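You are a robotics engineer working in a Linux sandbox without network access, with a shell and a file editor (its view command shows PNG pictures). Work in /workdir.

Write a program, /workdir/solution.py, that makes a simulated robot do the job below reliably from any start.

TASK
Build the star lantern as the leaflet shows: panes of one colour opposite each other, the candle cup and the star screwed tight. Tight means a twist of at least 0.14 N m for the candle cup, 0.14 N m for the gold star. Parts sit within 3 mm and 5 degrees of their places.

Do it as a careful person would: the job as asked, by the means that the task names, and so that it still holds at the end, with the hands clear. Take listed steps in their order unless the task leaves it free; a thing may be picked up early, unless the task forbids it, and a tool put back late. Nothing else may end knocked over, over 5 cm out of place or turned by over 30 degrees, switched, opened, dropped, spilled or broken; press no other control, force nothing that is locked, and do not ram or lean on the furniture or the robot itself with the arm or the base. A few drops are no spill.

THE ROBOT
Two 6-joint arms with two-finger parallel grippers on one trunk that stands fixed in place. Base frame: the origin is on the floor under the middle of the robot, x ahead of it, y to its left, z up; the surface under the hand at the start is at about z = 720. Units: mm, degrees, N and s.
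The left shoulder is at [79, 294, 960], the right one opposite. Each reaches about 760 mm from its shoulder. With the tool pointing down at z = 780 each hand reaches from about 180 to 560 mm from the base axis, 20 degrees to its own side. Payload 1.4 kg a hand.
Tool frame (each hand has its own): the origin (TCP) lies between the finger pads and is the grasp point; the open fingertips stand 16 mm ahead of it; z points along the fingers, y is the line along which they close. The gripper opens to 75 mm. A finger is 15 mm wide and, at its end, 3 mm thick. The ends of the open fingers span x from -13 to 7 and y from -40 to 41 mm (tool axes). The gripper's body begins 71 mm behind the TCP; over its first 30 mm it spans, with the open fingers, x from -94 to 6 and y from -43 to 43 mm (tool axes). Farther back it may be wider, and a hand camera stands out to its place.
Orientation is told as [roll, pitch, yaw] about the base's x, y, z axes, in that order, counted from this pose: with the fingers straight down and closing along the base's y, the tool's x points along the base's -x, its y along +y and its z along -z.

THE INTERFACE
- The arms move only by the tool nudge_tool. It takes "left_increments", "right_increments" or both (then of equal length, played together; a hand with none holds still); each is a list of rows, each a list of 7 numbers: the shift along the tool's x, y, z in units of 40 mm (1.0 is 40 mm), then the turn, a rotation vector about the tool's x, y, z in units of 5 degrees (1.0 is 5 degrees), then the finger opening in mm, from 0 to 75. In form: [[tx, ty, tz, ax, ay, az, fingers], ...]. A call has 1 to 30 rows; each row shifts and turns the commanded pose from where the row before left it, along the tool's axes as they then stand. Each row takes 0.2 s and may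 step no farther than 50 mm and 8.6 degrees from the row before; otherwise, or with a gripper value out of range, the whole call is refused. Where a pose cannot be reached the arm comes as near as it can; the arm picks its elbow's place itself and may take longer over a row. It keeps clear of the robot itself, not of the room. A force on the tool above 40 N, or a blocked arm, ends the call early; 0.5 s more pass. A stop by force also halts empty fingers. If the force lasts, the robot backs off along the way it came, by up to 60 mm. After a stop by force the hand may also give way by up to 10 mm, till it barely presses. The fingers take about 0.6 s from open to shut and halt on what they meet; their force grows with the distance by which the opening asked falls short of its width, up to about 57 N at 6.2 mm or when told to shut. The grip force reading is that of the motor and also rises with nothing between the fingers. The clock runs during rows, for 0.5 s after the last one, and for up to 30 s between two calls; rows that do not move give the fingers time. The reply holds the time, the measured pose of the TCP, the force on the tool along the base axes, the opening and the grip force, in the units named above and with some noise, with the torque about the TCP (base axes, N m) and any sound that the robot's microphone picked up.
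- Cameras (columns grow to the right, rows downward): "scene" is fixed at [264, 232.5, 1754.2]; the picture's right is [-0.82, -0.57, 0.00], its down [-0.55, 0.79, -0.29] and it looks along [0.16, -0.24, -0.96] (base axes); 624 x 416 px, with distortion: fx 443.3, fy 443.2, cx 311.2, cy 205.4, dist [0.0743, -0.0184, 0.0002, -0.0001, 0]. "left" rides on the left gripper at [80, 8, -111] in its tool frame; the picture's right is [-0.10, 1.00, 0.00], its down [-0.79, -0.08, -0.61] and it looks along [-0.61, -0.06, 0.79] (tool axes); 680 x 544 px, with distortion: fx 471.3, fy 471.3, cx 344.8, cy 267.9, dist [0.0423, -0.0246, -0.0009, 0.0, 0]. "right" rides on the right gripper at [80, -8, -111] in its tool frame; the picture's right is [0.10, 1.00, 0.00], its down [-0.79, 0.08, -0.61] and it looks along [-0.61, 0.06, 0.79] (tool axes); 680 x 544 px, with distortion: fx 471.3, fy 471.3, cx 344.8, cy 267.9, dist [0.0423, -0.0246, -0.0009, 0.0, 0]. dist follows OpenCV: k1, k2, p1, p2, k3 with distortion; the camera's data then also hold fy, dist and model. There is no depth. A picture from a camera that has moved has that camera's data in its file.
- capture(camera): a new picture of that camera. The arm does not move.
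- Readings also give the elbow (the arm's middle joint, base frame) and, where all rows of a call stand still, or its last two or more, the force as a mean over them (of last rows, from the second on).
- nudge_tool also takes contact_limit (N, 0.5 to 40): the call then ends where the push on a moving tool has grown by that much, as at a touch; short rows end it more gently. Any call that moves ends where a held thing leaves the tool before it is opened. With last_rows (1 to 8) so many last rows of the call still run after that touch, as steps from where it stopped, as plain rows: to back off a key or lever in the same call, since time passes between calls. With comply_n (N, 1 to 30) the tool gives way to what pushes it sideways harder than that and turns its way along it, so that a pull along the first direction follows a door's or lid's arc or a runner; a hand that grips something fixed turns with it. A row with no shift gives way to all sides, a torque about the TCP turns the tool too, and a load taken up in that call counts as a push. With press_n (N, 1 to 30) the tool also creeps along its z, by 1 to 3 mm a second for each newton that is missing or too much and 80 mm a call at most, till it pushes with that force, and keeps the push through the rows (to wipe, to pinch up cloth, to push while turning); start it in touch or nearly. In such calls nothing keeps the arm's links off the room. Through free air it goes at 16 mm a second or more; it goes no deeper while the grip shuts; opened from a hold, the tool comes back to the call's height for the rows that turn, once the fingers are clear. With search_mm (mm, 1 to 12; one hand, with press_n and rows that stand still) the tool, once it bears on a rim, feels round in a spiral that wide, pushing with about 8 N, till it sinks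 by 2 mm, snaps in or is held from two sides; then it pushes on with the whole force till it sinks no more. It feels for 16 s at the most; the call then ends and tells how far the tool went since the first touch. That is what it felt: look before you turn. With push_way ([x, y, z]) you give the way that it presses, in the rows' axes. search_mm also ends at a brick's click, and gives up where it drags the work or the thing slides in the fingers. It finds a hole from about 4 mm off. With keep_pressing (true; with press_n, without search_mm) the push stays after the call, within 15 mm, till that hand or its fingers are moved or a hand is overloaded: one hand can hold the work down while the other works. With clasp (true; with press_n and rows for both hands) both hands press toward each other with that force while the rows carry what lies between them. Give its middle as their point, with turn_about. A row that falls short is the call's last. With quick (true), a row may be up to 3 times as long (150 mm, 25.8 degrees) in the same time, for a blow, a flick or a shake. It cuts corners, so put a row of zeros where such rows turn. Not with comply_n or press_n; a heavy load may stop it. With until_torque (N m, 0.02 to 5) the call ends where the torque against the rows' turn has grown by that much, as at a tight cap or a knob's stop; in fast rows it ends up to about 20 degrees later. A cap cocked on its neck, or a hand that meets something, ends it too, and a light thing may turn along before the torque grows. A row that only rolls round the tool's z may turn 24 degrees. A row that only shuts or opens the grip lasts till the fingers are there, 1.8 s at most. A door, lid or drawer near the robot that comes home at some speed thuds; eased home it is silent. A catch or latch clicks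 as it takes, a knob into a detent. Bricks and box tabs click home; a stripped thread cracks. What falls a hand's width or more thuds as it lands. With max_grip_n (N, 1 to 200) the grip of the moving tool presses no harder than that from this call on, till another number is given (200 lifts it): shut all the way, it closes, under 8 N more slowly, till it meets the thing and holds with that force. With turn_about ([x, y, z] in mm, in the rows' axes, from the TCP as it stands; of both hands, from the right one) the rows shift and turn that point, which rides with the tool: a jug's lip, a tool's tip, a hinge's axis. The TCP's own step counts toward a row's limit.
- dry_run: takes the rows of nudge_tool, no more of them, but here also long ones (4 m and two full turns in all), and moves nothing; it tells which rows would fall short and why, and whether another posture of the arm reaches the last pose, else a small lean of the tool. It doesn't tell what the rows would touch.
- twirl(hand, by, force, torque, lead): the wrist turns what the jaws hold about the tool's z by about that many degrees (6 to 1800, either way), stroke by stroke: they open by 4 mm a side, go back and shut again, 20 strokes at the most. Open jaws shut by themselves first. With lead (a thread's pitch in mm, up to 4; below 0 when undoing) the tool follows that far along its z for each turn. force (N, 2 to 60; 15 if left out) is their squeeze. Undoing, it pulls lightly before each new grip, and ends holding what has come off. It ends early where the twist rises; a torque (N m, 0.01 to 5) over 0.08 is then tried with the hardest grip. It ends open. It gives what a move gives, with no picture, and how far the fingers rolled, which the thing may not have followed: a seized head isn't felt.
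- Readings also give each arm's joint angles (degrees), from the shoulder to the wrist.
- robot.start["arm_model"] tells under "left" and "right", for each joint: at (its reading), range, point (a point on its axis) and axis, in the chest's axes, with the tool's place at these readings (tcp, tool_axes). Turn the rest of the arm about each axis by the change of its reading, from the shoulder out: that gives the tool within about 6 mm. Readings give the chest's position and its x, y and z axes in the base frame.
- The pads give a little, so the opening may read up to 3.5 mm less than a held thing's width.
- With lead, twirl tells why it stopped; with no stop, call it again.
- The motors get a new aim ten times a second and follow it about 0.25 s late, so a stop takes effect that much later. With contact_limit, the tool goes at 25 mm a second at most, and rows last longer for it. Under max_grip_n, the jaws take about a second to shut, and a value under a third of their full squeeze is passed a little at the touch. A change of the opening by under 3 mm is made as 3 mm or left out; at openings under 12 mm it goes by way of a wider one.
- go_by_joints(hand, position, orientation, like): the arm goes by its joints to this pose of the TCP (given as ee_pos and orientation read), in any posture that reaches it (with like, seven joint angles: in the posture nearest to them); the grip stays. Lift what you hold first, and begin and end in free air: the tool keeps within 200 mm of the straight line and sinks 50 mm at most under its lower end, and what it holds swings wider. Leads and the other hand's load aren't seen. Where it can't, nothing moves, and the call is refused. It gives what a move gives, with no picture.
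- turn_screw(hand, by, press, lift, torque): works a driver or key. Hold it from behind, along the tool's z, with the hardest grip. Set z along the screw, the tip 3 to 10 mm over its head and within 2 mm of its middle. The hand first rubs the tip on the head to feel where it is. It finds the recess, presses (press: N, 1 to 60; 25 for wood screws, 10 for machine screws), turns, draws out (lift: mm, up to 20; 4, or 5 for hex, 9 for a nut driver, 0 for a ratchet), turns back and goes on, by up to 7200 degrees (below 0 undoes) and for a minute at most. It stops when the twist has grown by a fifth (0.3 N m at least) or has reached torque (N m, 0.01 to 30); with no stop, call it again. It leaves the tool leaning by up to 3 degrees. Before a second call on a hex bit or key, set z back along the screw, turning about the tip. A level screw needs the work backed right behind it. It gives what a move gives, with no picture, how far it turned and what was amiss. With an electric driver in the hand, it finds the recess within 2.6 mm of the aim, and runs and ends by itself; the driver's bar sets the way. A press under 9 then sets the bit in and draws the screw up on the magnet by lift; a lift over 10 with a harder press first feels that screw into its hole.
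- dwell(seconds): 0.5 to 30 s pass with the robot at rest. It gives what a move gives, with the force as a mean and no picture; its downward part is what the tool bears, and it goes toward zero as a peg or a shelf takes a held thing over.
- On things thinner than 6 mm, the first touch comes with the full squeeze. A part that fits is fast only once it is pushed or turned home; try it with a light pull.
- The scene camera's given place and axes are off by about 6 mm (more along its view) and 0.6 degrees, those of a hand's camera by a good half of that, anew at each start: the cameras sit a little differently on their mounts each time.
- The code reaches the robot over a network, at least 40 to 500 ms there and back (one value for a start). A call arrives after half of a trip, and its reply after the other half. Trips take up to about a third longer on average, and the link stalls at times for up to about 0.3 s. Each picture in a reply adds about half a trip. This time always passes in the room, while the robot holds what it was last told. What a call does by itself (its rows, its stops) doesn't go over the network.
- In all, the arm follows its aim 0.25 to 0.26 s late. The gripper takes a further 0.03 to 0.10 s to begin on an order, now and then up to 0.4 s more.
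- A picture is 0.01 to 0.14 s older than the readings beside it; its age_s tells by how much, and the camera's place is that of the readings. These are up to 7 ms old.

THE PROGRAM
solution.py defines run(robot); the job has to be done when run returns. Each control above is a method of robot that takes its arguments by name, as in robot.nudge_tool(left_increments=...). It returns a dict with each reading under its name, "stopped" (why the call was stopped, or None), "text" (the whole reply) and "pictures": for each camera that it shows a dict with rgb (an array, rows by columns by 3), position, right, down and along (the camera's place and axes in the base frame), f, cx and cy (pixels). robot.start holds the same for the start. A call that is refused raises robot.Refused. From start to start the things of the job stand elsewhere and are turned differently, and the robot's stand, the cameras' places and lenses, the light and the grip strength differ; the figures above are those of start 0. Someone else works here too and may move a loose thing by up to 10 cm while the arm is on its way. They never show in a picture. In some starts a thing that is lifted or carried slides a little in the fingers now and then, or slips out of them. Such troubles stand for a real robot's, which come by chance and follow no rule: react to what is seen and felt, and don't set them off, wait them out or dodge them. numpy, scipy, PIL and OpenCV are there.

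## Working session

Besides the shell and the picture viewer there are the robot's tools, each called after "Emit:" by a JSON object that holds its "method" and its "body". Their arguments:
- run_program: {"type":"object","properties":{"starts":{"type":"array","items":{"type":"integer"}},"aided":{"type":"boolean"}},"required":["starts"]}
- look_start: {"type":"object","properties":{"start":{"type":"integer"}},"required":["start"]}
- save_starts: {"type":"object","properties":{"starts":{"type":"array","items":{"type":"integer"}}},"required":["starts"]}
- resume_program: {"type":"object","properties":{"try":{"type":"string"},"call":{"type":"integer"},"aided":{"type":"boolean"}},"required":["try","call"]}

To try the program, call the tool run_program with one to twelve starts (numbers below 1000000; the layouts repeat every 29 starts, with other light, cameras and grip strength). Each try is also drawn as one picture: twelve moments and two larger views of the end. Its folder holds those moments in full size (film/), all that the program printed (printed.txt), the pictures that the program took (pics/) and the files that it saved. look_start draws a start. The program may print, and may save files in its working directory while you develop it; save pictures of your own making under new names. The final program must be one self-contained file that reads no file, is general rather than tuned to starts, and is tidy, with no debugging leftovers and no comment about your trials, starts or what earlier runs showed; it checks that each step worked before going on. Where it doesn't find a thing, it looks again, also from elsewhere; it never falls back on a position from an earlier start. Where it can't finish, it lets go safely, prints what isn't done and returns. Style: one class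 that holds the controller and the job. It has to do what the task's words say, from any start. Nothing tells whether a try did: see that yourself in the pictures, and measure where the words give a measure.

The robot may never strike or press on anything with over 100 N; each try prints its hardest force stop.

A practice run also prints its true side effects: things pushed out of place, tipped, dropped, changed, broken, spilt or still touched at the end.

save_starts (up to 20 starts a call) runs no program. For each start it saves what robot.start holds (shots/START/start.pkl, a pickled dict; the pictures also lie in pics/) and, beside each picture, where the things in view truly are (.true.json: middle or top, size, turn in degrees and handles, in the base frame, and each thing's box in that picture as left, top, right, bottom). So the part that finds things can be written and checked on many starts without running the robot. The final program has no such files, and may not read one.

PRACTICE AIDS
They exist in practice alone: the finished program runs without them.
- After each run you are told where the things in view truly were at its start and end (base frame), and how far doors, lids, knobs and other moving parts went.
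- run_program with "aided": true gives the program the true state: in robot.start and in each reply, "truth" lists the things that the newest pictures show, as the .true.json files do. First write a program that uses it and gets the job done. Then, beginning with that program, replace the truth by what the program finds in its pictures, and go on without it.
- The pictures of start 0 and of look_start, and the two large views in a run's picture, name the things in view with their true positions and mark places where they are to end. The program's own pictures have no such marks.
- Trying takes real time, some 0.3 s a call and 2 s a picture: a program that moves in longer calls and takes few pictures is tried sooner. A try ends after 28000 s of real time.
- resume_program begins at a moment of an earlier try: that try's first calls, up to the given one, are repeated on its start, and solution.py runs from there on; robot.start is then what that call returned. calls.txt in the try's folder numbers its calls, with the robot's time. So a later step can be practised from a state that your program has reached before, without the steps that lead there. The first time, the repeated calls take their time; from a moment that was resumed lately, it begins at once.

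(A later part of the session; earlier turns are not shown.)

View /workdir/tmp/scenes0.png

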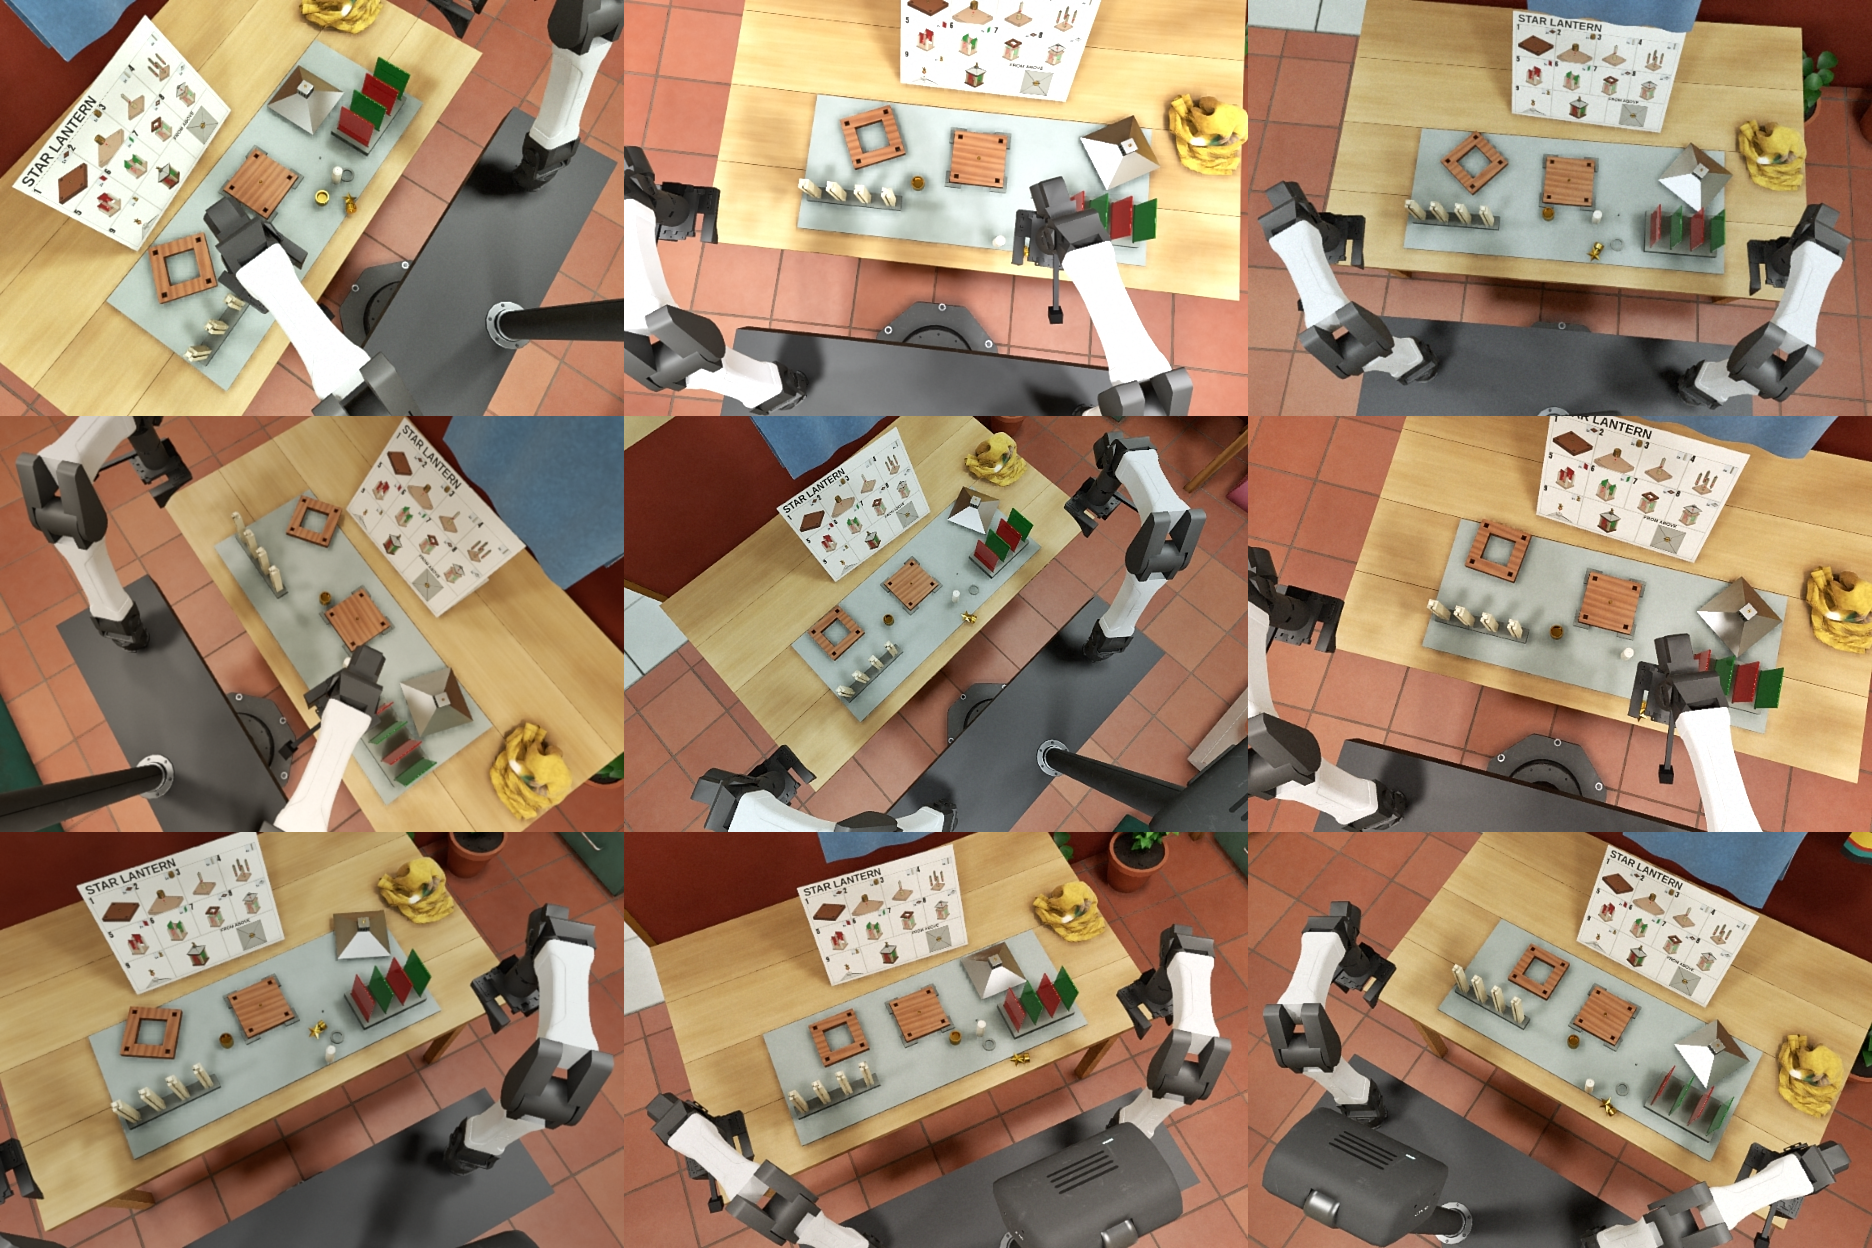

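View /workdir/tmp/scenes1.png

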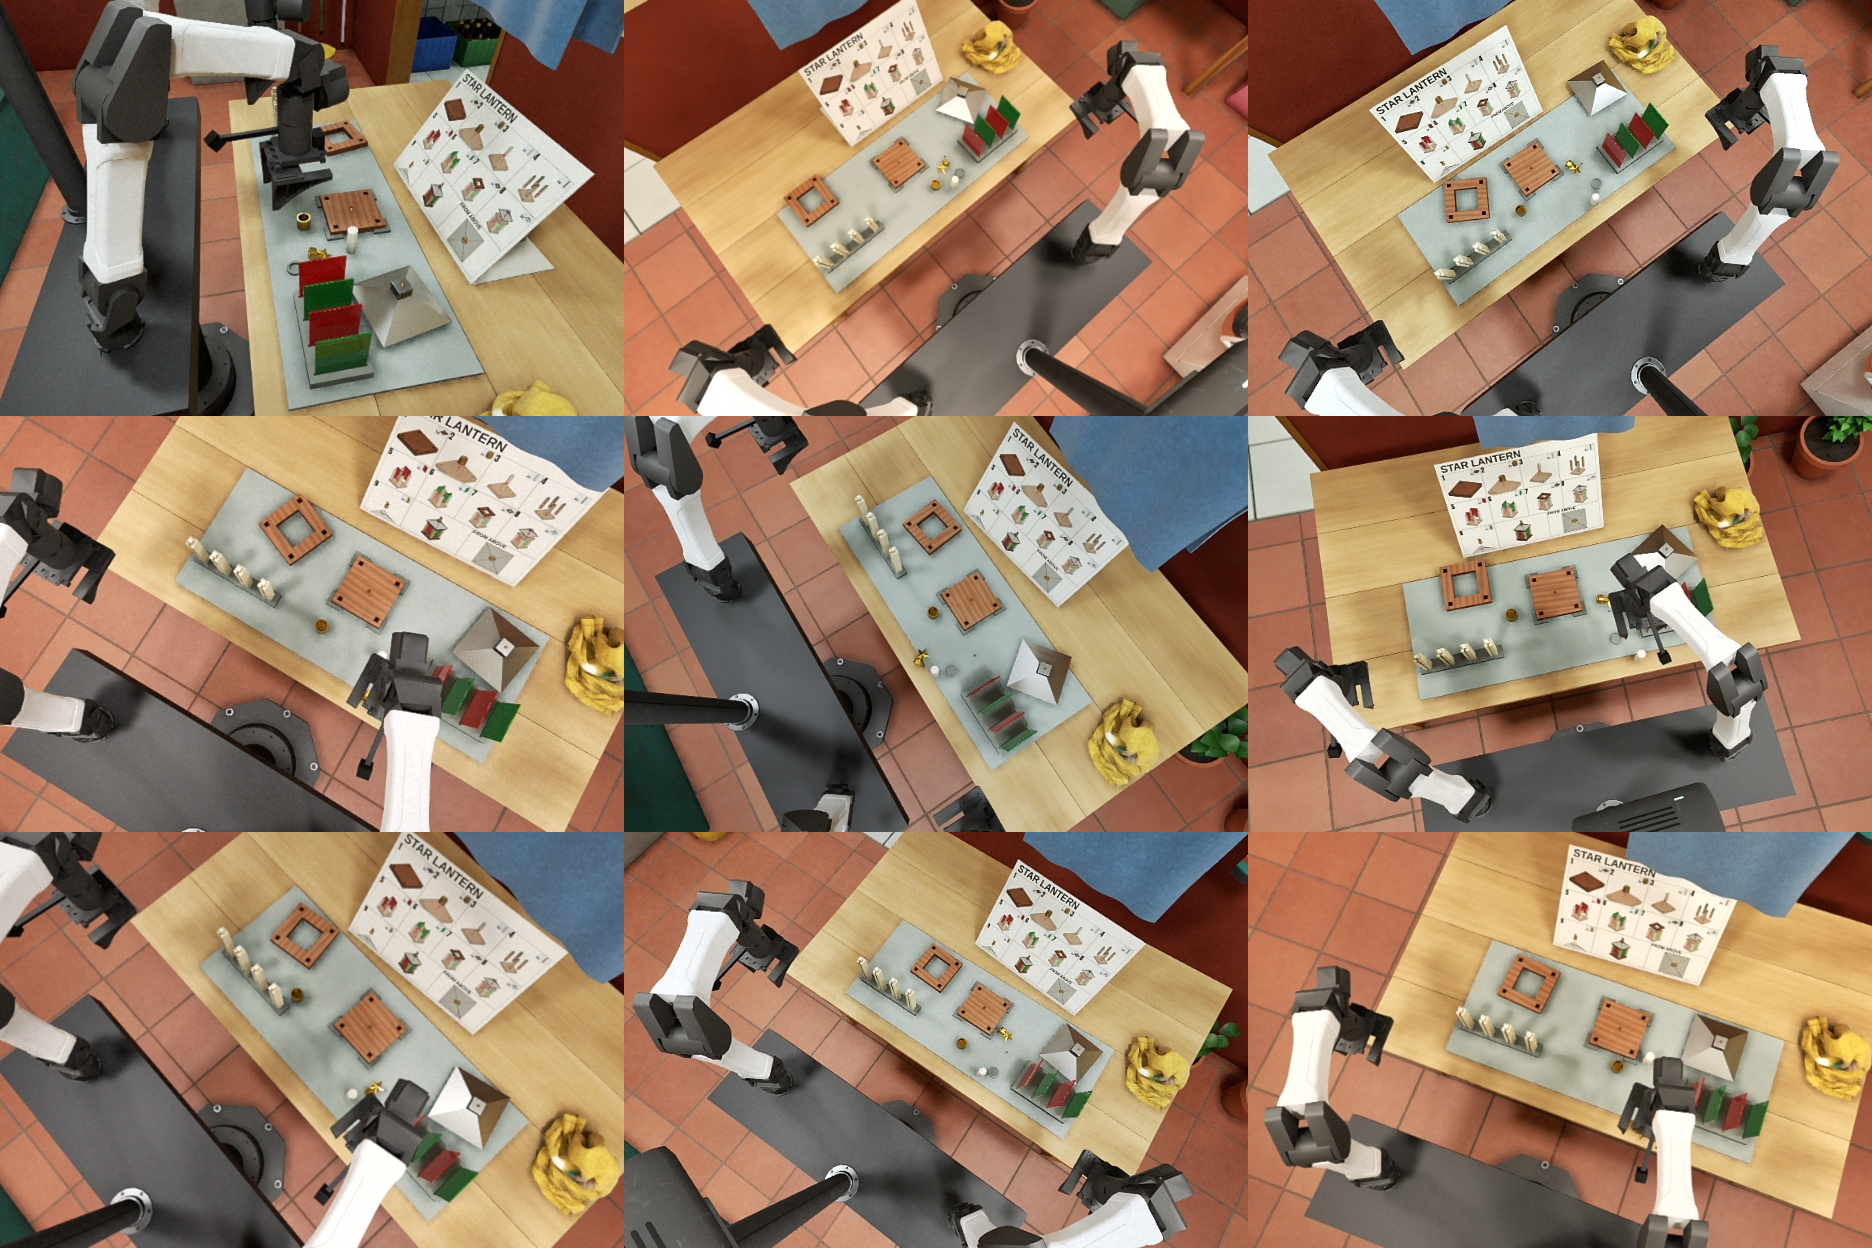

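View /workdir/tmp/scenes2.png

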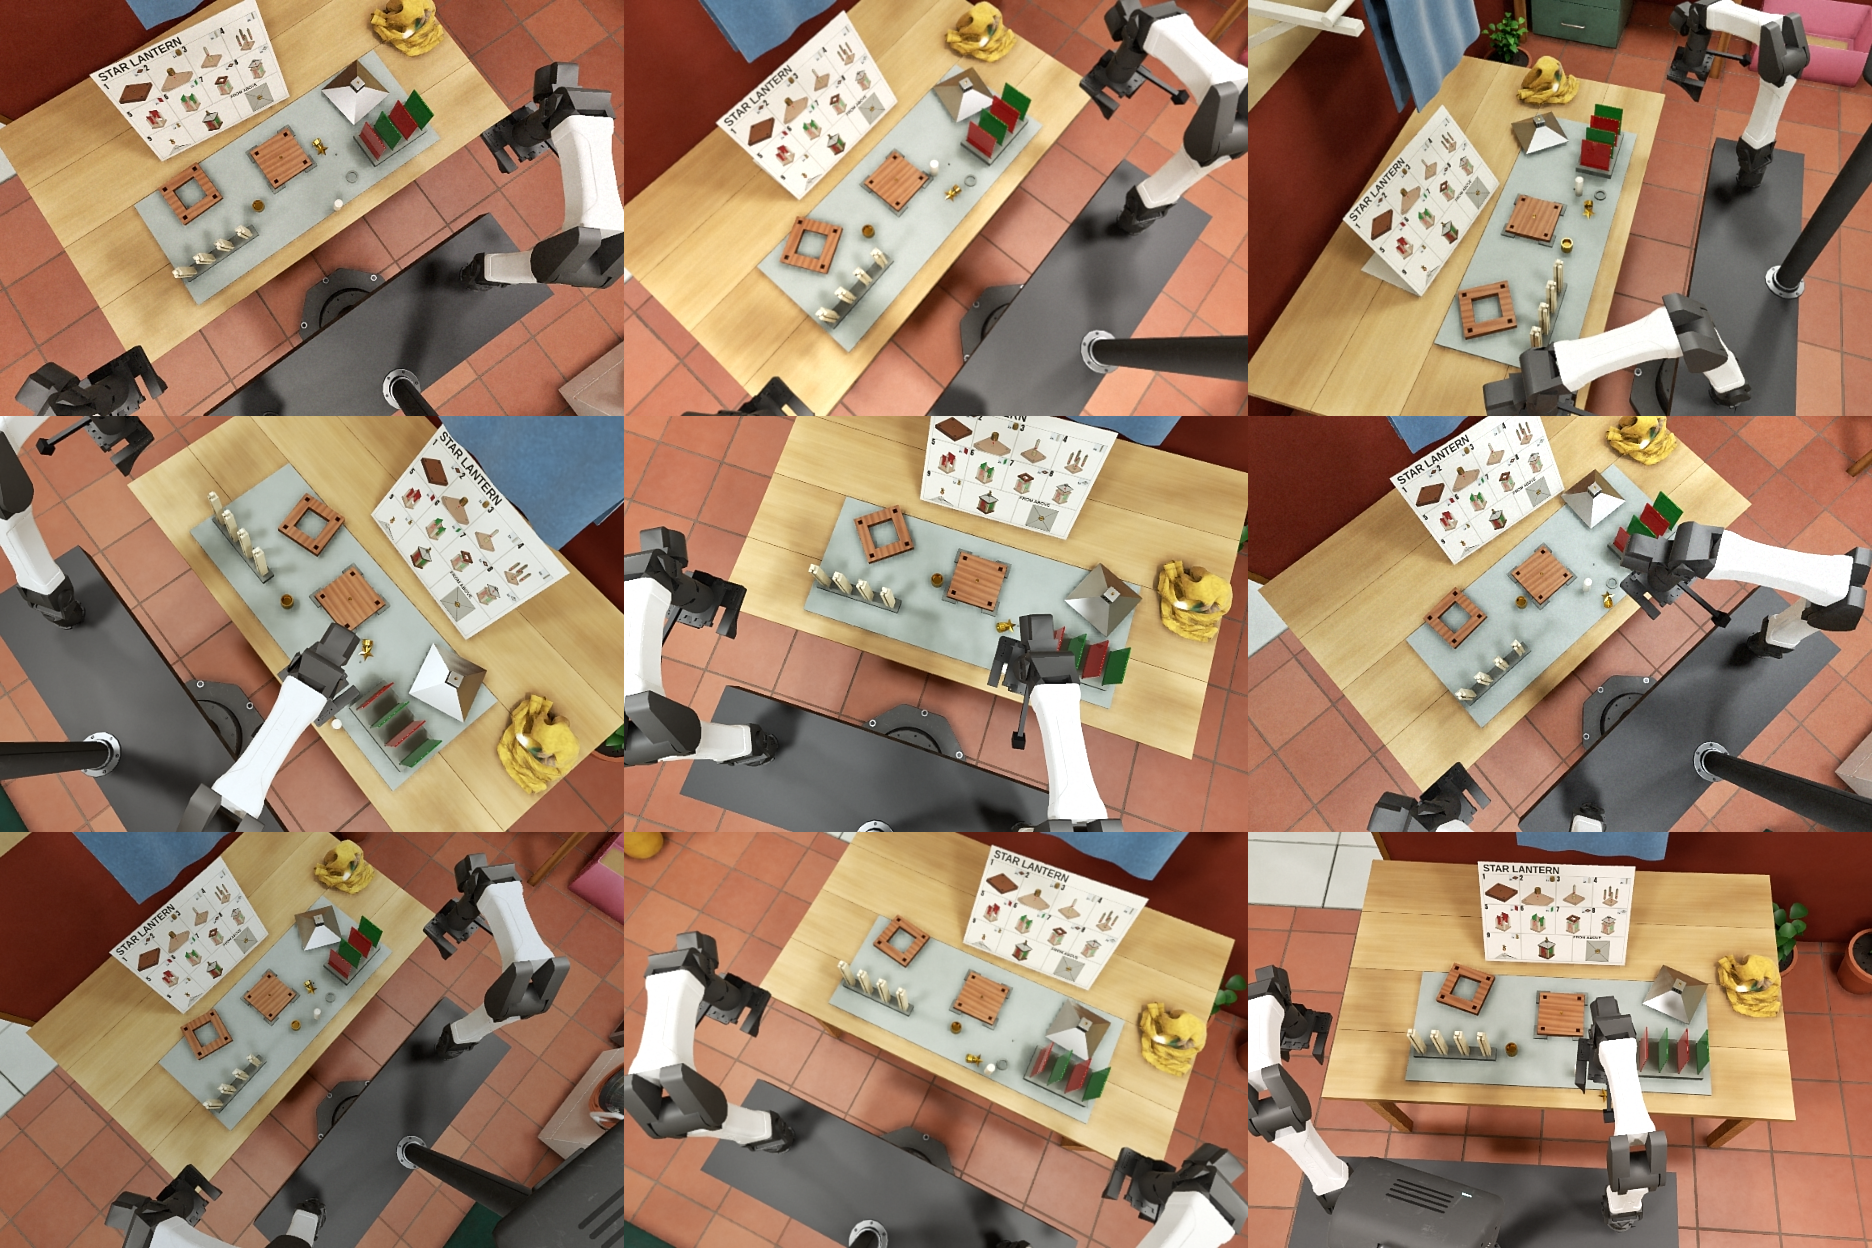

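```bash
mkdir -p /workdir/dev && cd /workdir/dev && cat > kin.py <<'EOF'
import numpy as np
from scipy.spatial.transform import Rotation as Rot
R0=np.diag([-1.,1,-1])
def T_of(R,p):
    T=np.eye(4);T[:3,:3]=R;T[:3,3]=p;return T
def rv(v): return Rot.from_rotvec(np.asarray(v,float)).as_matrix()
def rpy2R(o): return Rot.from_euler('xyz',o,degrees=True).as_matrix()@R0
def R2rpy(R): return Rot.from_matrix(R@R0).as_euler('xyz',degrees=True)
def tool(p,yaw=0,tilt=0,side=0):
    R=Rot.from_euler('ZYX',[yaw,-tilt,side],degrees=True).as_matrix()@R0
    return T_of(R,p)
class Arm:
    def __init__(s,start,h):
        m=start['arm_model'][h]; k=[0,1,3,4,5,6]
        C=np.array(start['chest position'])
        s.at=np.array(m['at'])[k]; s.rng=np.array(m['range'])[k]
        s.pt=np.array(m['point'])[k]+C; s.ax=np.array(m['axis'])[k]; s.ax/=np.linalg.norm(s.ax,axis=1)[:,None]
        U,_,V=np.linalg.svd(np.array(m['tool_axes']).T)
        s.M=T_of(U@V,np.array(m['tcp'])+C)
    def fk(s,q,jac=False):
        T=np.eye(4);P=[];A=[]
        for i in range(6):
            P.append(T[:3,:3]@s.pt[i]+T[:3,3]);A.append(T[:3,:3]@s.ax[i])
            R=rv(s.ax[i]*np.radians(q[i]-s.at[i])); T=T@T_of(R,s.pt[i]-R@s.pt[i])
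        T=T@s.M
        if not jac: return T
        P=np.array(P);A=np.array(A)
        return T,np.vstack([np.cross(A,T[:3,3]-P).T,A.T])
    def ik(s,T,q0=None,margin=1.0):
        q=np.array(s.at if q0 is None else q0,float)
        W=np.array([1,1,1,200,200,200.])
        for it in range(100):
            F,J=s.fk(q,True)
            e=np.r_[T[:3,3]-F[:3,3],Rot.from_matrix(T[:3,:3]@F[:3,:3].T).as_rotvec()]*W
            if np.linalg.norm(e)<0.02: break
            J=J*W[:,None]
            d=np.degrees(np.linalg.solve(J.T@J+30*np.eye(6),J.T@e)); d*=min(1,15/np.abs(d).max())
            q=np.clip(q+d,s.rng[:,0]+margin,s.rng[:,1]-margin)
        return q,np.linalg.norm(e)
EOF
python3 -c "
from kin import *
import pickle
st=pickle.load(open('../shots/0/start.pkl','rb'))
np.set_printoptions(precision=1,suppress=True)
L=Arm(st,'left');R=Arm(st,'right')
for e in (92,120,150,160,166,170,175):
    q=L.at.copy();q[2]=e;q[3]=0;T=L.fk(q);print(e,np.linalg.norm(T[:3,3]-L.pt[1]))
for bx,by in ((610,-40),(610,-140),(660,10),(660,-90),(560,10)):
  print('base',bx,by)
  for th in (30,40,45,50,60):
    for nm,A in (('L',L),('R',R)):
      ok=[y for y in range(-120,121,5) if A.ik(tool([bx,by,765],y,th))[1]<0.1]
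      print('  cup',nm,th,(min(ok),max(ok)) if ok else None,end='')
    print()
"
cd /workdir; python3 -c "
import json,numpy as np,cv2
c=json.load(open('shots/0/pics/000_scene.json'))
R=np.array([c['right'],c['down'],c['along']]);P=np.array(c['position'])
for uv,z in (((138,251),720),((231,111),720),((13,186),950),((146,16),950)):
    d=R.T@np.array([(uv[0]-c['cx'])/c['f'],(uv[1]-c['cy'])/c['f'],1]);print(P+d*(z-P[2])/d[2])
"
```

```text
92 553.5626171967343
120 431.23719903952514
150 297.72845880373313
160 261.2302888952814
166 243.79019517511722
170 234.64087537864657
175 226.50393928812844
base 610 -40
  cup L 30 None  cup R 30 (0, 50)
  cup L 40 (-55, -10)  cup R 40 (-25, 75)
  cup L 45 (-65, 5)  cup R 45 (-30, 80)
  cup L 50 (-75, 10)  cup R 50 (-30, 85)
  cup L 60 (-80, 20)  cup R 60 (-35, 85)
base 610 -140
  cup L 30 None  cup R 30 (-40, 75)
  cup L 40 None  cup R 40 (-50, 80)
  cup L 45 None  cup R 45 (-50, 85)
  cup L 50 None  cup R 50 (-55, 85)
  cup L 60 (-60, -15)  cup R 60 (-55, 85)
base 660 10
  cup L 30 None  cup R 30 None
  cup L 40 None  cup R 40 None
  cup L 45 (-45, -10)  cup R 45 None
  cup L 50 (-55, 5)  cup R 50 (5, 50)
  cup L 60 (-70, 20)  cup R 60 (-10, 65)
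base 660 -90
  cup L 30 None  cup R 30 None
  cup L 40 None  cup R 40 (-10, 50)
  cup L 45 None  cup R 45 (-20, 60)
  cup L 50 None  cup R 50 (-30, 65)
  cup L 60 (-45, -20)  cup R 60 (-35, 75)
base 560 10
  cup L 30 (-85, 25)  cup R 30 (-15, 80)
  cup L 40 (-95, 35)  cup R 40 (-25, 90)
  cup L 45 (-95, 35)  cup R 45 (-30, 95)
  cup L 50 (-95, 35)  cup R 50 (-30, 95)
  cup L 60 (-100, 40)  cup R 60 (-35, 100)
[712.95068701 303.56468965 720.        ]
[ 758.93369106 -113.86967998  720.        ]
[893.85503279 329.08319105 950.        ]
[ 941.74598712 -113.59780704  950.        ]
```

```bash
cd /workdir/dev && cat > ex1.py <<'EOF'
np.set_printoptions(precision=2,suppress=True,linewidth=200)
def pose(r,h): return T_of(rpy2R(r[h+'_orientation']),r[h+'_ee_pos'])
def rows_to(T0,T1,g,step=30,ang=6):
    w=Rot.from_matrix(T1[:3,:3]@T0[:3,:3].T).as_rotvec(); d=T1[:3,3]-T0[:3,3]
    n=int(max(1,np.ceil(np.linalg.norm(d)/step),np.ceil(np.degrees(np.linalg.norm(w))/ang)))
    rows=[];P=T0
    for i in range(1,n+1):
        Q=T_of(rv(w*i/n)@T0[:3,:3],T0[:3,3]+d*i/n)
        D=np.linalg.inv(P)@Q
        rows.append([*map(float,D[:3,3]/40),*map(float,Rot.from_matrix(D[:3,:3]).as_rotvec(degrees=True)/5),g]);P=Q
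    return rows
def run(robot):
    cmd={h:pose(robot.start,h) for h in('left','right')}
    def go(h,T,g=75,pic=True):
        rows=rows_to(cmd[h],T,g)
        while rows:
            r=robot.nudge_tool(**{h+'_increments':rows[:30]}); rows=rows[30:]
        cmd[h]=T
        P=pose(r,h)
        print(h,'cmd',T[:3,3],R2rpy(T[:3,:3]),'err',P[:3,3]-T[:3,3],Rot.from_matrix(P[:3,:3]@T[:3,:3].T).as_rotvec(degrees=True),r['stopped'],r['time'],r[h+'_wrist_force'],list(r['pictures']))
        if pic:
            c=robot.capture(camera=h)
        return r
    r=go('left',tool([560,200,1010],0,25)); print(r['text']); print(r.keys())
    r=robot.nudge_tool(left_increments=[[0,0,0,0,0,0,75]]*3);print(r['left_ee_pos'])
    r=robot.nudge_tool(left_increments=[[0,0,0,0,0,0,75]]*3);print(r['left_ee_pos'])
    go('left',tool([680,220,990],0,45))
    go('left',tool([680,100,990],0,45))
    go('left',tool([670,0,990],0,45))
    go('left',tool([660,20,920],0,45))
    go('left',tool([660,200,920],0,45))
    go('left',tool([600,250,950],0,15))
    go('left',tool([570,270,830],0,15))
    go('left',tool([500,200,980],0,15))
    go('left',tool([430,270,940],0,0))
    go('left',tool([560,10,960],-20,25))
    go('left',tool([560,10,800],-20,25))
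    go('left',tool([450,100,960],0,0))
    go('left',tool([350,400,980],0,0))
    go('right',tool([440,-300,930],0,0))
    go('right',tool([570,-240,890],0,15))
    go('right',tool([480,-100,930],0,0))
    go('right',tool([420,-70,850],0,0))
    go('right',tool([360,-75,820],0,0))
    r=robot.capture(camera='scene'); print(r['text'])
EOF
cat kin.py ex1.py > ../solution.py
```

```text
(no output)
```

Emit:
{"method": "run_program", "body": {"starts": [0], "aided": true}}

```text
start 0: the program ran to its end; ended at 46 s after 41 calls; force stops 0; side effects: none; picture: runs/003_start0/film.png
truly, at the start (base frame, mm): short candle middle [415.0, -103.0, 765.0], turned -8.0 degrees; grooved post middle [430.0, 210.0, 807.0], turned -90.0 degrees; grooved post middle [430.0, 270.0, 807.0], turned -90.0 degrees; grooved post middle [430.0, 330.0, 807.0], turned -90.0 degrees; grooved post middle [430.0, 390.0, 807.0], turned -90.0 degrees; red pane middle [440.0, -217.0, 793.0], turned 0.0 degrees; green pane middle [440.0, -269.0, 793.0], turned 0.0 degrees; red pane middle [440.0, -321.0, 793.0], turned 0.0 degrees; green pane middle [440.0, -373.0, 793.0], turned 0.0 degrees; top frame middle [588.0, 276.0, 738.0], turned -38.0 degrees; tin roof middle [600.0, -240.0, 768.0], turned -90.0 degrees; candle cup middle [415.0, -41.0, 744.0], turned -148.0 degrees; gold star middle [357.0, -75.0, 737.0], turned 36.0 degrees; lantern board middle [515.0, 10.0, 734.0], turned -90.0 degrees; lantern base middle [560.0, 10.0, 742.0], turned -90.0 degrees; yellow t-shirt middle [685.0, -532.0, 758.0], its own corners (two of the hem, then the upper outer ends) [[687.0, -605.0, 721.0], [677.0, -544.0, 721.0], [771.0, -477.0, 721.0], [605.0, -586.0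, 721.0]], the middle of its top edge [687.0, -452.0, 732.0], 18% lying open
truly, at the end (base frame, mm): short candle middle [371.0, -105.0, 740.0], turned 103.0 degrees; grooved post middle [435.0, 210.0, 807.0], turned -90.0 degrees; grooved post middle [430.0, 270.0, 807.0], turned -90.0 degrees; grooved post middle [430.0, 330.0, 807.0], turned -90.0 degrees; grooved post middle [430.0, 390.0, 807.0], turned -90.0 degrees; red pane middle [440.0, -217.0, 793.0], turned 0.0 degrees; green pane middle [440.0, -269.0, 793.0], turned 0.0 degrees; red pane middle [440.0, -321.0, 793.0], turned 0.0 degrees; green pane middle [440.0, -373.0, 793.0], turned 0.0 degrees; top frame middle [588.0, 276.0, 738.0], turned -38.0 degrees; tin roof middle [600.0, -240.0, 768.0], turned -90.0 degrees; candle cup middle [415.0, -41.0, 744.0], turned -148.0 degrees; gold star middle [356.0, -75.0, 737.0], turned 36.0 degrees; lantern board middle [515.0, 10.0, 734.0], turned -90.0 degrees; lantern base middle [560.0, 10.0, 742.0], turned -90.0 degrees
ist_torque', 'left_gripper_width', 'left_grip_force', 'left_joint angles', 'left_elbow', 'right_ee_pos', 'right_orientation', 'right_wrist_force', 'right_wrist_torque', 'right_gripper_width', 'right_grip_force', 'right_joint angles', 'right_elbow', "left joints allow a turn about the tool's z of", 'chest position', 'chest axes', 'truth', 'pictures'])
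[559.9, 193.0, 1019.2]
[559.9, 193.1, 1019.2]
left cmd [680. 220. 990.] [  0. -45.   0.] err [-46.5 -11.6  10.8] [-0.62  6.7  -0.13] None 7.1 [-3.3, 0.3, 0.8] []
left cmd [680. 100. 990.] [  0. -45.   0.] err [-42.6 105.7  13.5] [-0.38  5.5  -0.24] None 8.5 [-3.9, 1.0, 1.1] []
left cmd [670.   0. 990.] [  0. -45.   0.] err [-33.3 185.7  14.6] [-0.26  4.7  -1.17] None 9.8 [-3.4, 0.6, 1.6] []
left cmd [660.  20. 920.] [  0. -45.   0.] err [-49.3 184.6 -14.7] [0.88 9.9  0.31] None 11.5 [11.2, -3.7, 0.9] []
left cmd [660. 200. 920.] [  0. -45.   0.] err [-43.  187.5  -4. ] [0.13 6.8  1.8 ] None 13.9 [-5.8, -0.6, -2.0] []
left cmd [600. 250. 950.] [  0. -15.   0.] err [ -2.  157.7   3.2] [ -0.17 -11.4    0.13] None 15.8 [-6.2, -1.2, -0.9] []
left cmd [570. 270. 830.] [  0. -15.   0.] err [  5.3 156.6 -11.2] [-0.43 -7.    0.64] None 18.1 [7.2, 1.7, 0.9] []
left cmd [500. 200. 980.] [  0. -15.   0.] err [  0.5 166.1 -22.5] [ -0.17 -10.8   -0.83] None 20.5 [6.7, 1.1, 1.7] []
left cmd [430. 270. 940.] [0. 0. 0.] err [  6.  158.8 -22.3] [  0.02 -11.9    1.19] None 22.4 [0.4, -0.7, 1.2] []
left cmd [560.  10. 960.] [  0. -25. -20.] err [-18.  163.3  -9.9] [-0.34 -7.48 -0.91] None 25.6 [-9.1, 1.9, -3.0] []
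left cmd [560.  10. 800.] [  0. -25. -20.] err [ 18.5 159.5  32. ] [  0.17 -10.7   -0.64] None 27.9 [-1.6, 1.0, 14.7] []
left cmd [450. 100. 960.] [0. 0. 0.] err [ -5.6 157.4 -44.4] [-0.5  -8.6  -1.33] None 31.0 [-0.6, 0.3, -3.7] []
left cmd [350. 400. 980.] [0. 0. 0.] err [ -9.3 161.7 -44. ] [ 1.2  -9.29  1.39] None 34.4 [-6.6, -5.5, -3.6] []
right cmd [ 440. -300.  930.] [0. 0. 0.] err [ 1.6 -0.6  2.5] [ 0.22 -1.4   1.5 ] None 37.2 [-7.9, -0.6, -3.0] []
right cmd [ 570. -240.  890.] [  0. -15.   0.] err [-2.9 -3.3  6.3] [ 0.39 -0.2   0.8 ] None 39.4 [-11.1, -2.0, -2.5] []
right cmd [ 480. -100.  930.] [0. 0. 0.] err [ 73.5 -42.9  -6.8] [  3.06 -16.18   1.02] None 41.3 [-12.8, -2.8, -5.2] []
right cmd [420. -70. 850.] [0. 0. 0.] err [ 30.4 -63.2 -38.7] [-1.39 -1.11  0.89] None 43.3 [10.7, 3.5, -2.0] []
right cmd [360. -75. 820.] [0. 0. 0.] err [ 40.2 -60.4 -36.4] [-0.58 -3.    0.78] None 45.1 [7.2, 2.3, -2.7] []
taken
```

```bash
cd /workdir; ls runs/003_start0 runs/003_start0/pics | head -70 | tr '\n' ' '; head -c 1800 runs/003_start0/printed.txt; cat runs/003_start0/calls.txt | cut -c1-200 | head -14
```

```text
runs/003_start0: calls.txt film film.png pics printed.txt solution.py  runs/003_start0/pics: 000_left.json 000_left.png 000_right.json 000_right.png 000_scene.json 000_scene.png 002_left.json 002_left.png 007_left.json 007_left.png 009_left.json 009_left.png 011_left.json 011_left.png 014_left.json 014_left.png 016_left.json 016_left.png 018_left.json 018_left.png 021_left.json 021_left.png 023_left.json 023_left.png 025_left.json 025_left.png 028_left.json 028_left.png 030_left.json 030_left.png 033_left.json 033_left.png 035_left.json 035_left.png 038_right.json 038_right.png 040_right.json 040_right.png 042_right.json 042_right.png 045_right.json 045_right.png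 047_right.json 047_right.png 048_scene.json 048_scene.png left cmd [ 560.  200. 1010.] [  0. -25.   0.] err [ 5.3 -8.5 11.1] [-1.67 -2.92  0.25] None 2.4 [-5.1, 0.3, -1.4] []
time: 2.4
left_ee_pos: [565.3, 191.5, 1021.1]
left_orientation: [-1.9, -27.9, 1.1]
left_wrist_force: [-5.1, 0.3, -1.4]
left_wrist_torque: [-0.13, -0.08, 0.06]
left_gripper_width: 75.1
left_grip_force: 0.1
left_joint angles: [12.5, 51.6, 0.0, 21.0, 79.6, 94.5, 12.1]
left_elbow: [282.0, 251.2, 1123.9]
right_ee_pos: [341.2, -504.9, 949.5]
right_orientation: [-0.5, -0.8, -0.9]
right_wrist_force: [0.6, 0.7, -0.2]
right_wrist_torque: [-0.02, -0.02, 0.0]
right_gripper_width: 75.1
right_grip_force: 0.0
right_joint angles: [-32.3, 24.3, 0.0, 81.8, 72.9, 90.0, -31.4]
right_elbow: [169.0, -369.1, 1201.1]
left joints allow a turn about the tool's z of: [130.0, -110.0]
chest position: [-0.1, -0.0, 960.2]
chest axes: [[1.0, 0.0, 0.0], [0.0, 1.0, 0.0], [0.0, 0.0, 1.0]]
dict_keys(['stopped', 'text', 'time', 'left_ee_pos', 'left_orientation', 'left_wrist_force', 'left_wrist_torque', 'left_gripper_width', 'left_grip_force', 'left_joint angles', 'left_elbow', 'right_ee_pos', 'right_orientation', 'right_wrist_force', 'right_wrist_torque', 'right_gripper_width', 'right_grip_force', 'right_joint angles', 'right_elbow', "left joints allow a turn about the tool's z of", 'chest position', 'chest axes', 'truth', 'pictures'])
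[559.9, 193.0, 1019.2]
[559.9, 193.1, 1019.2]
left cmd [680. 220. 990.] [  0. -45.   0.] err [-46.5 -11.6  10.8] [-0.62  6.7  -0.13] None 7.1 [-3.3, 0.3, 0.8] []
left cmd [680. 100. 990.] [  0. -45.   0.] err [-42.6 105.7  13.5] [-0.38  5.5  -0.24] None 8.5 [-3.9, 1.0, 1.1] []
left cmd [670.   0. 990.] [  0. -45.   0.] err [-33.3 185.7  14.6] [-0.26  4.7  -1.17] None 9.8 [-3.4, 0.6, 1.6] []
left cmd [660.  20. 920.] [  0. -45.   0.] err [-49.3 184.6 -14.7] [0.1 2.4 s nudge_tool
2 2.6 s capture
3 4.1 s nudge_tool
4 5.5 s nudge_tool
5 7.1 s nudge_tool
6 7.4 s capture
7 8.5 s nudge_tool
8 8.8 s capture
9 9.8 s nudge_tool
10 10.1 s capture
11 11.5 s nudge_tool
12 11.8 s capture
13 13.9 s nudge_tool
14 14.1 s capture
```

View /workdir/runs/003_start0/film.png

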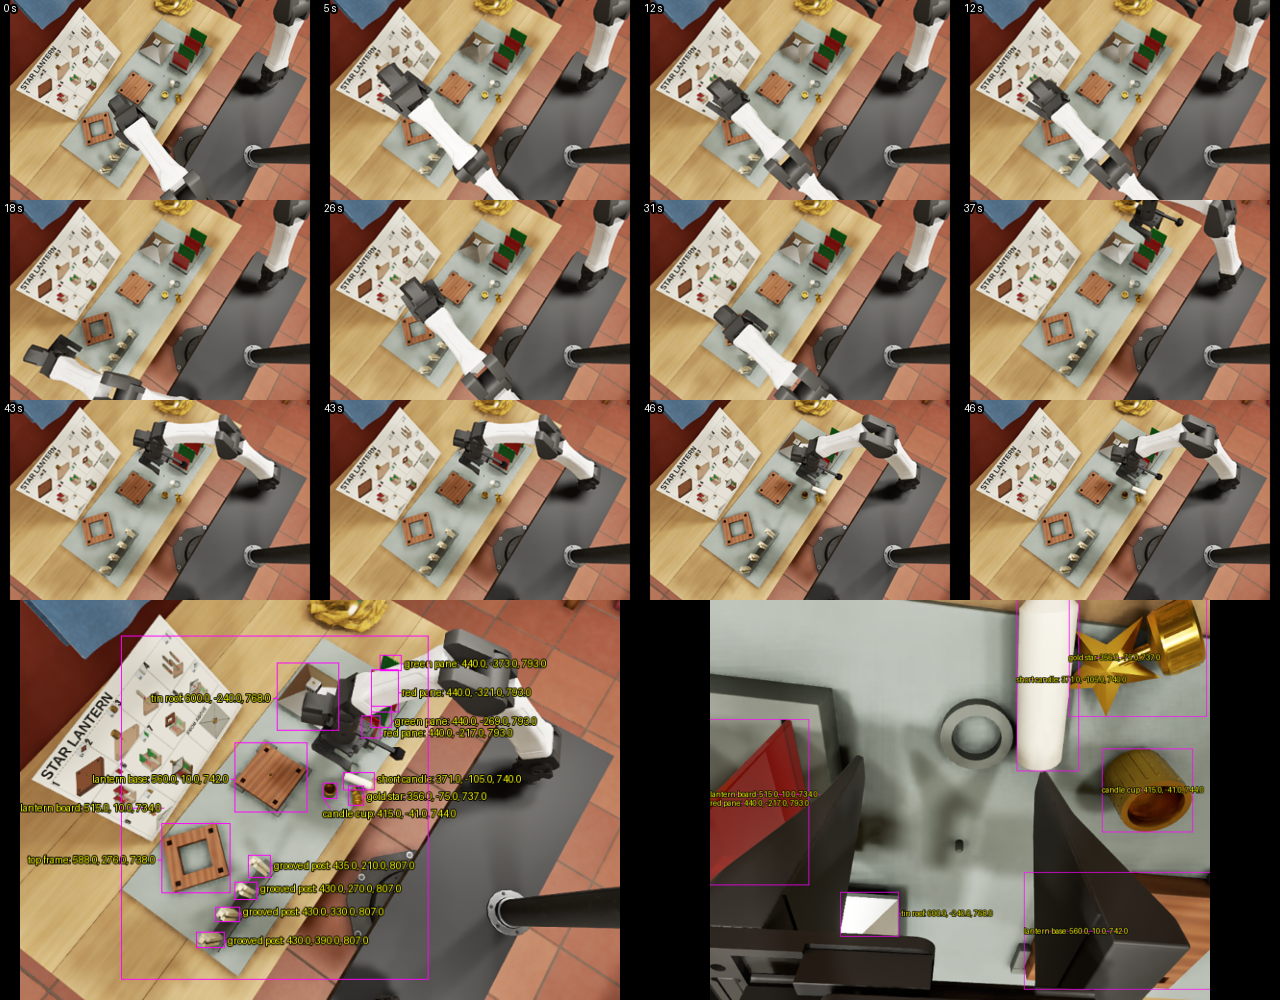

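```bash
cd /workdir; cat > dev/mont.py <<'EOF'
import sys
from PIL import Image, ImageDraw
# usage: mont.py out cols scale rot files...
out=sys.argv[1];cols=int(sys.argv[2]);sc=float(sys.argv[3]);rot=int(sys.argv[4]);fs=sys.argv[5:]
ims=[Image.open(f).convert('RGB').rotate(rot) for f in fs]
w=int(max(i.width for i in ims)*sc);h=int(max(i.height for i in ims)*sc)
W=Image.new('RGB',(w*cols,h*((len(ims)+cols-1)//cols)))
for j,(i,f) in enumerate(zip(ims,fs)):
    i=i.resize((int(i.width*sc),int(i.height*sc)),Image.LANCZOS)
    ImageDraw.Draw(i).text((3,3),f.split('/')[-1],fill=(255,0,255))
    W.paste(i,((j%cols)*w,(j//cols)*h))
W.save(out)
EOF
cd runs/003_start0/pics; python3 ../../../dev/mont.py /workdir/tmp/m.png 2 1 180 002_left.png 007_left.png 014_left.png 028_left.png
```

```text
(no output)
```

View /workdir/tmp/m.png

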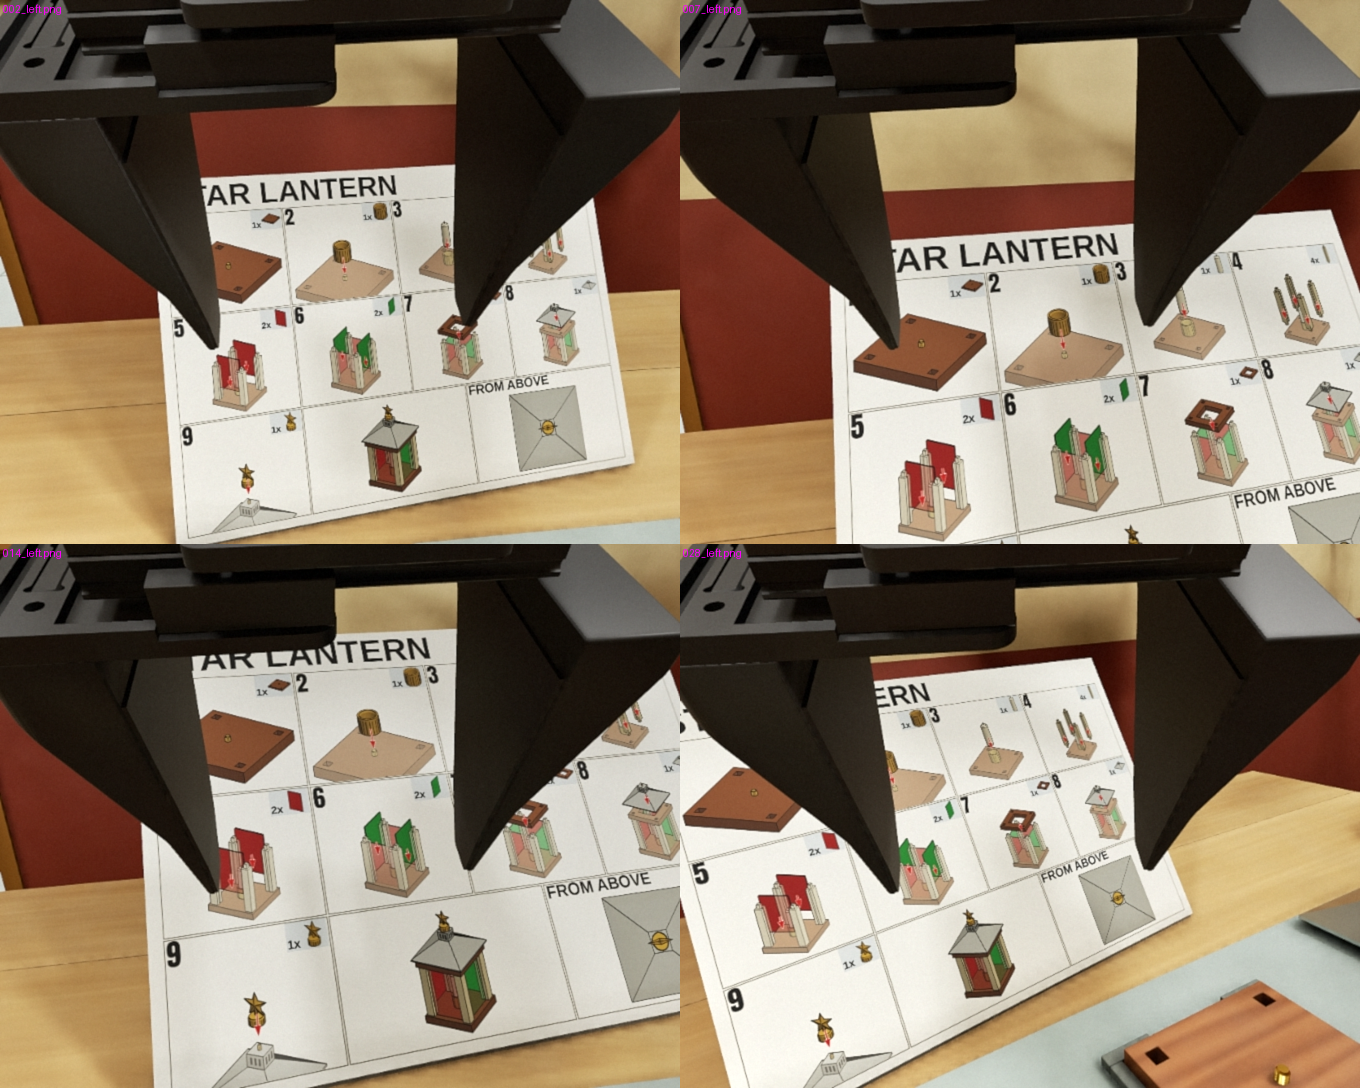

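```bash
cd /workdir/runs/003_start0/pics; python3 ../../../dev/mont.py /workdir/tmp/m.png 3 0.9 180 023_left.png 030_left.png 033_left.png 038_right.png 040_right.png 042_right.png
```

```text
(no output)
```

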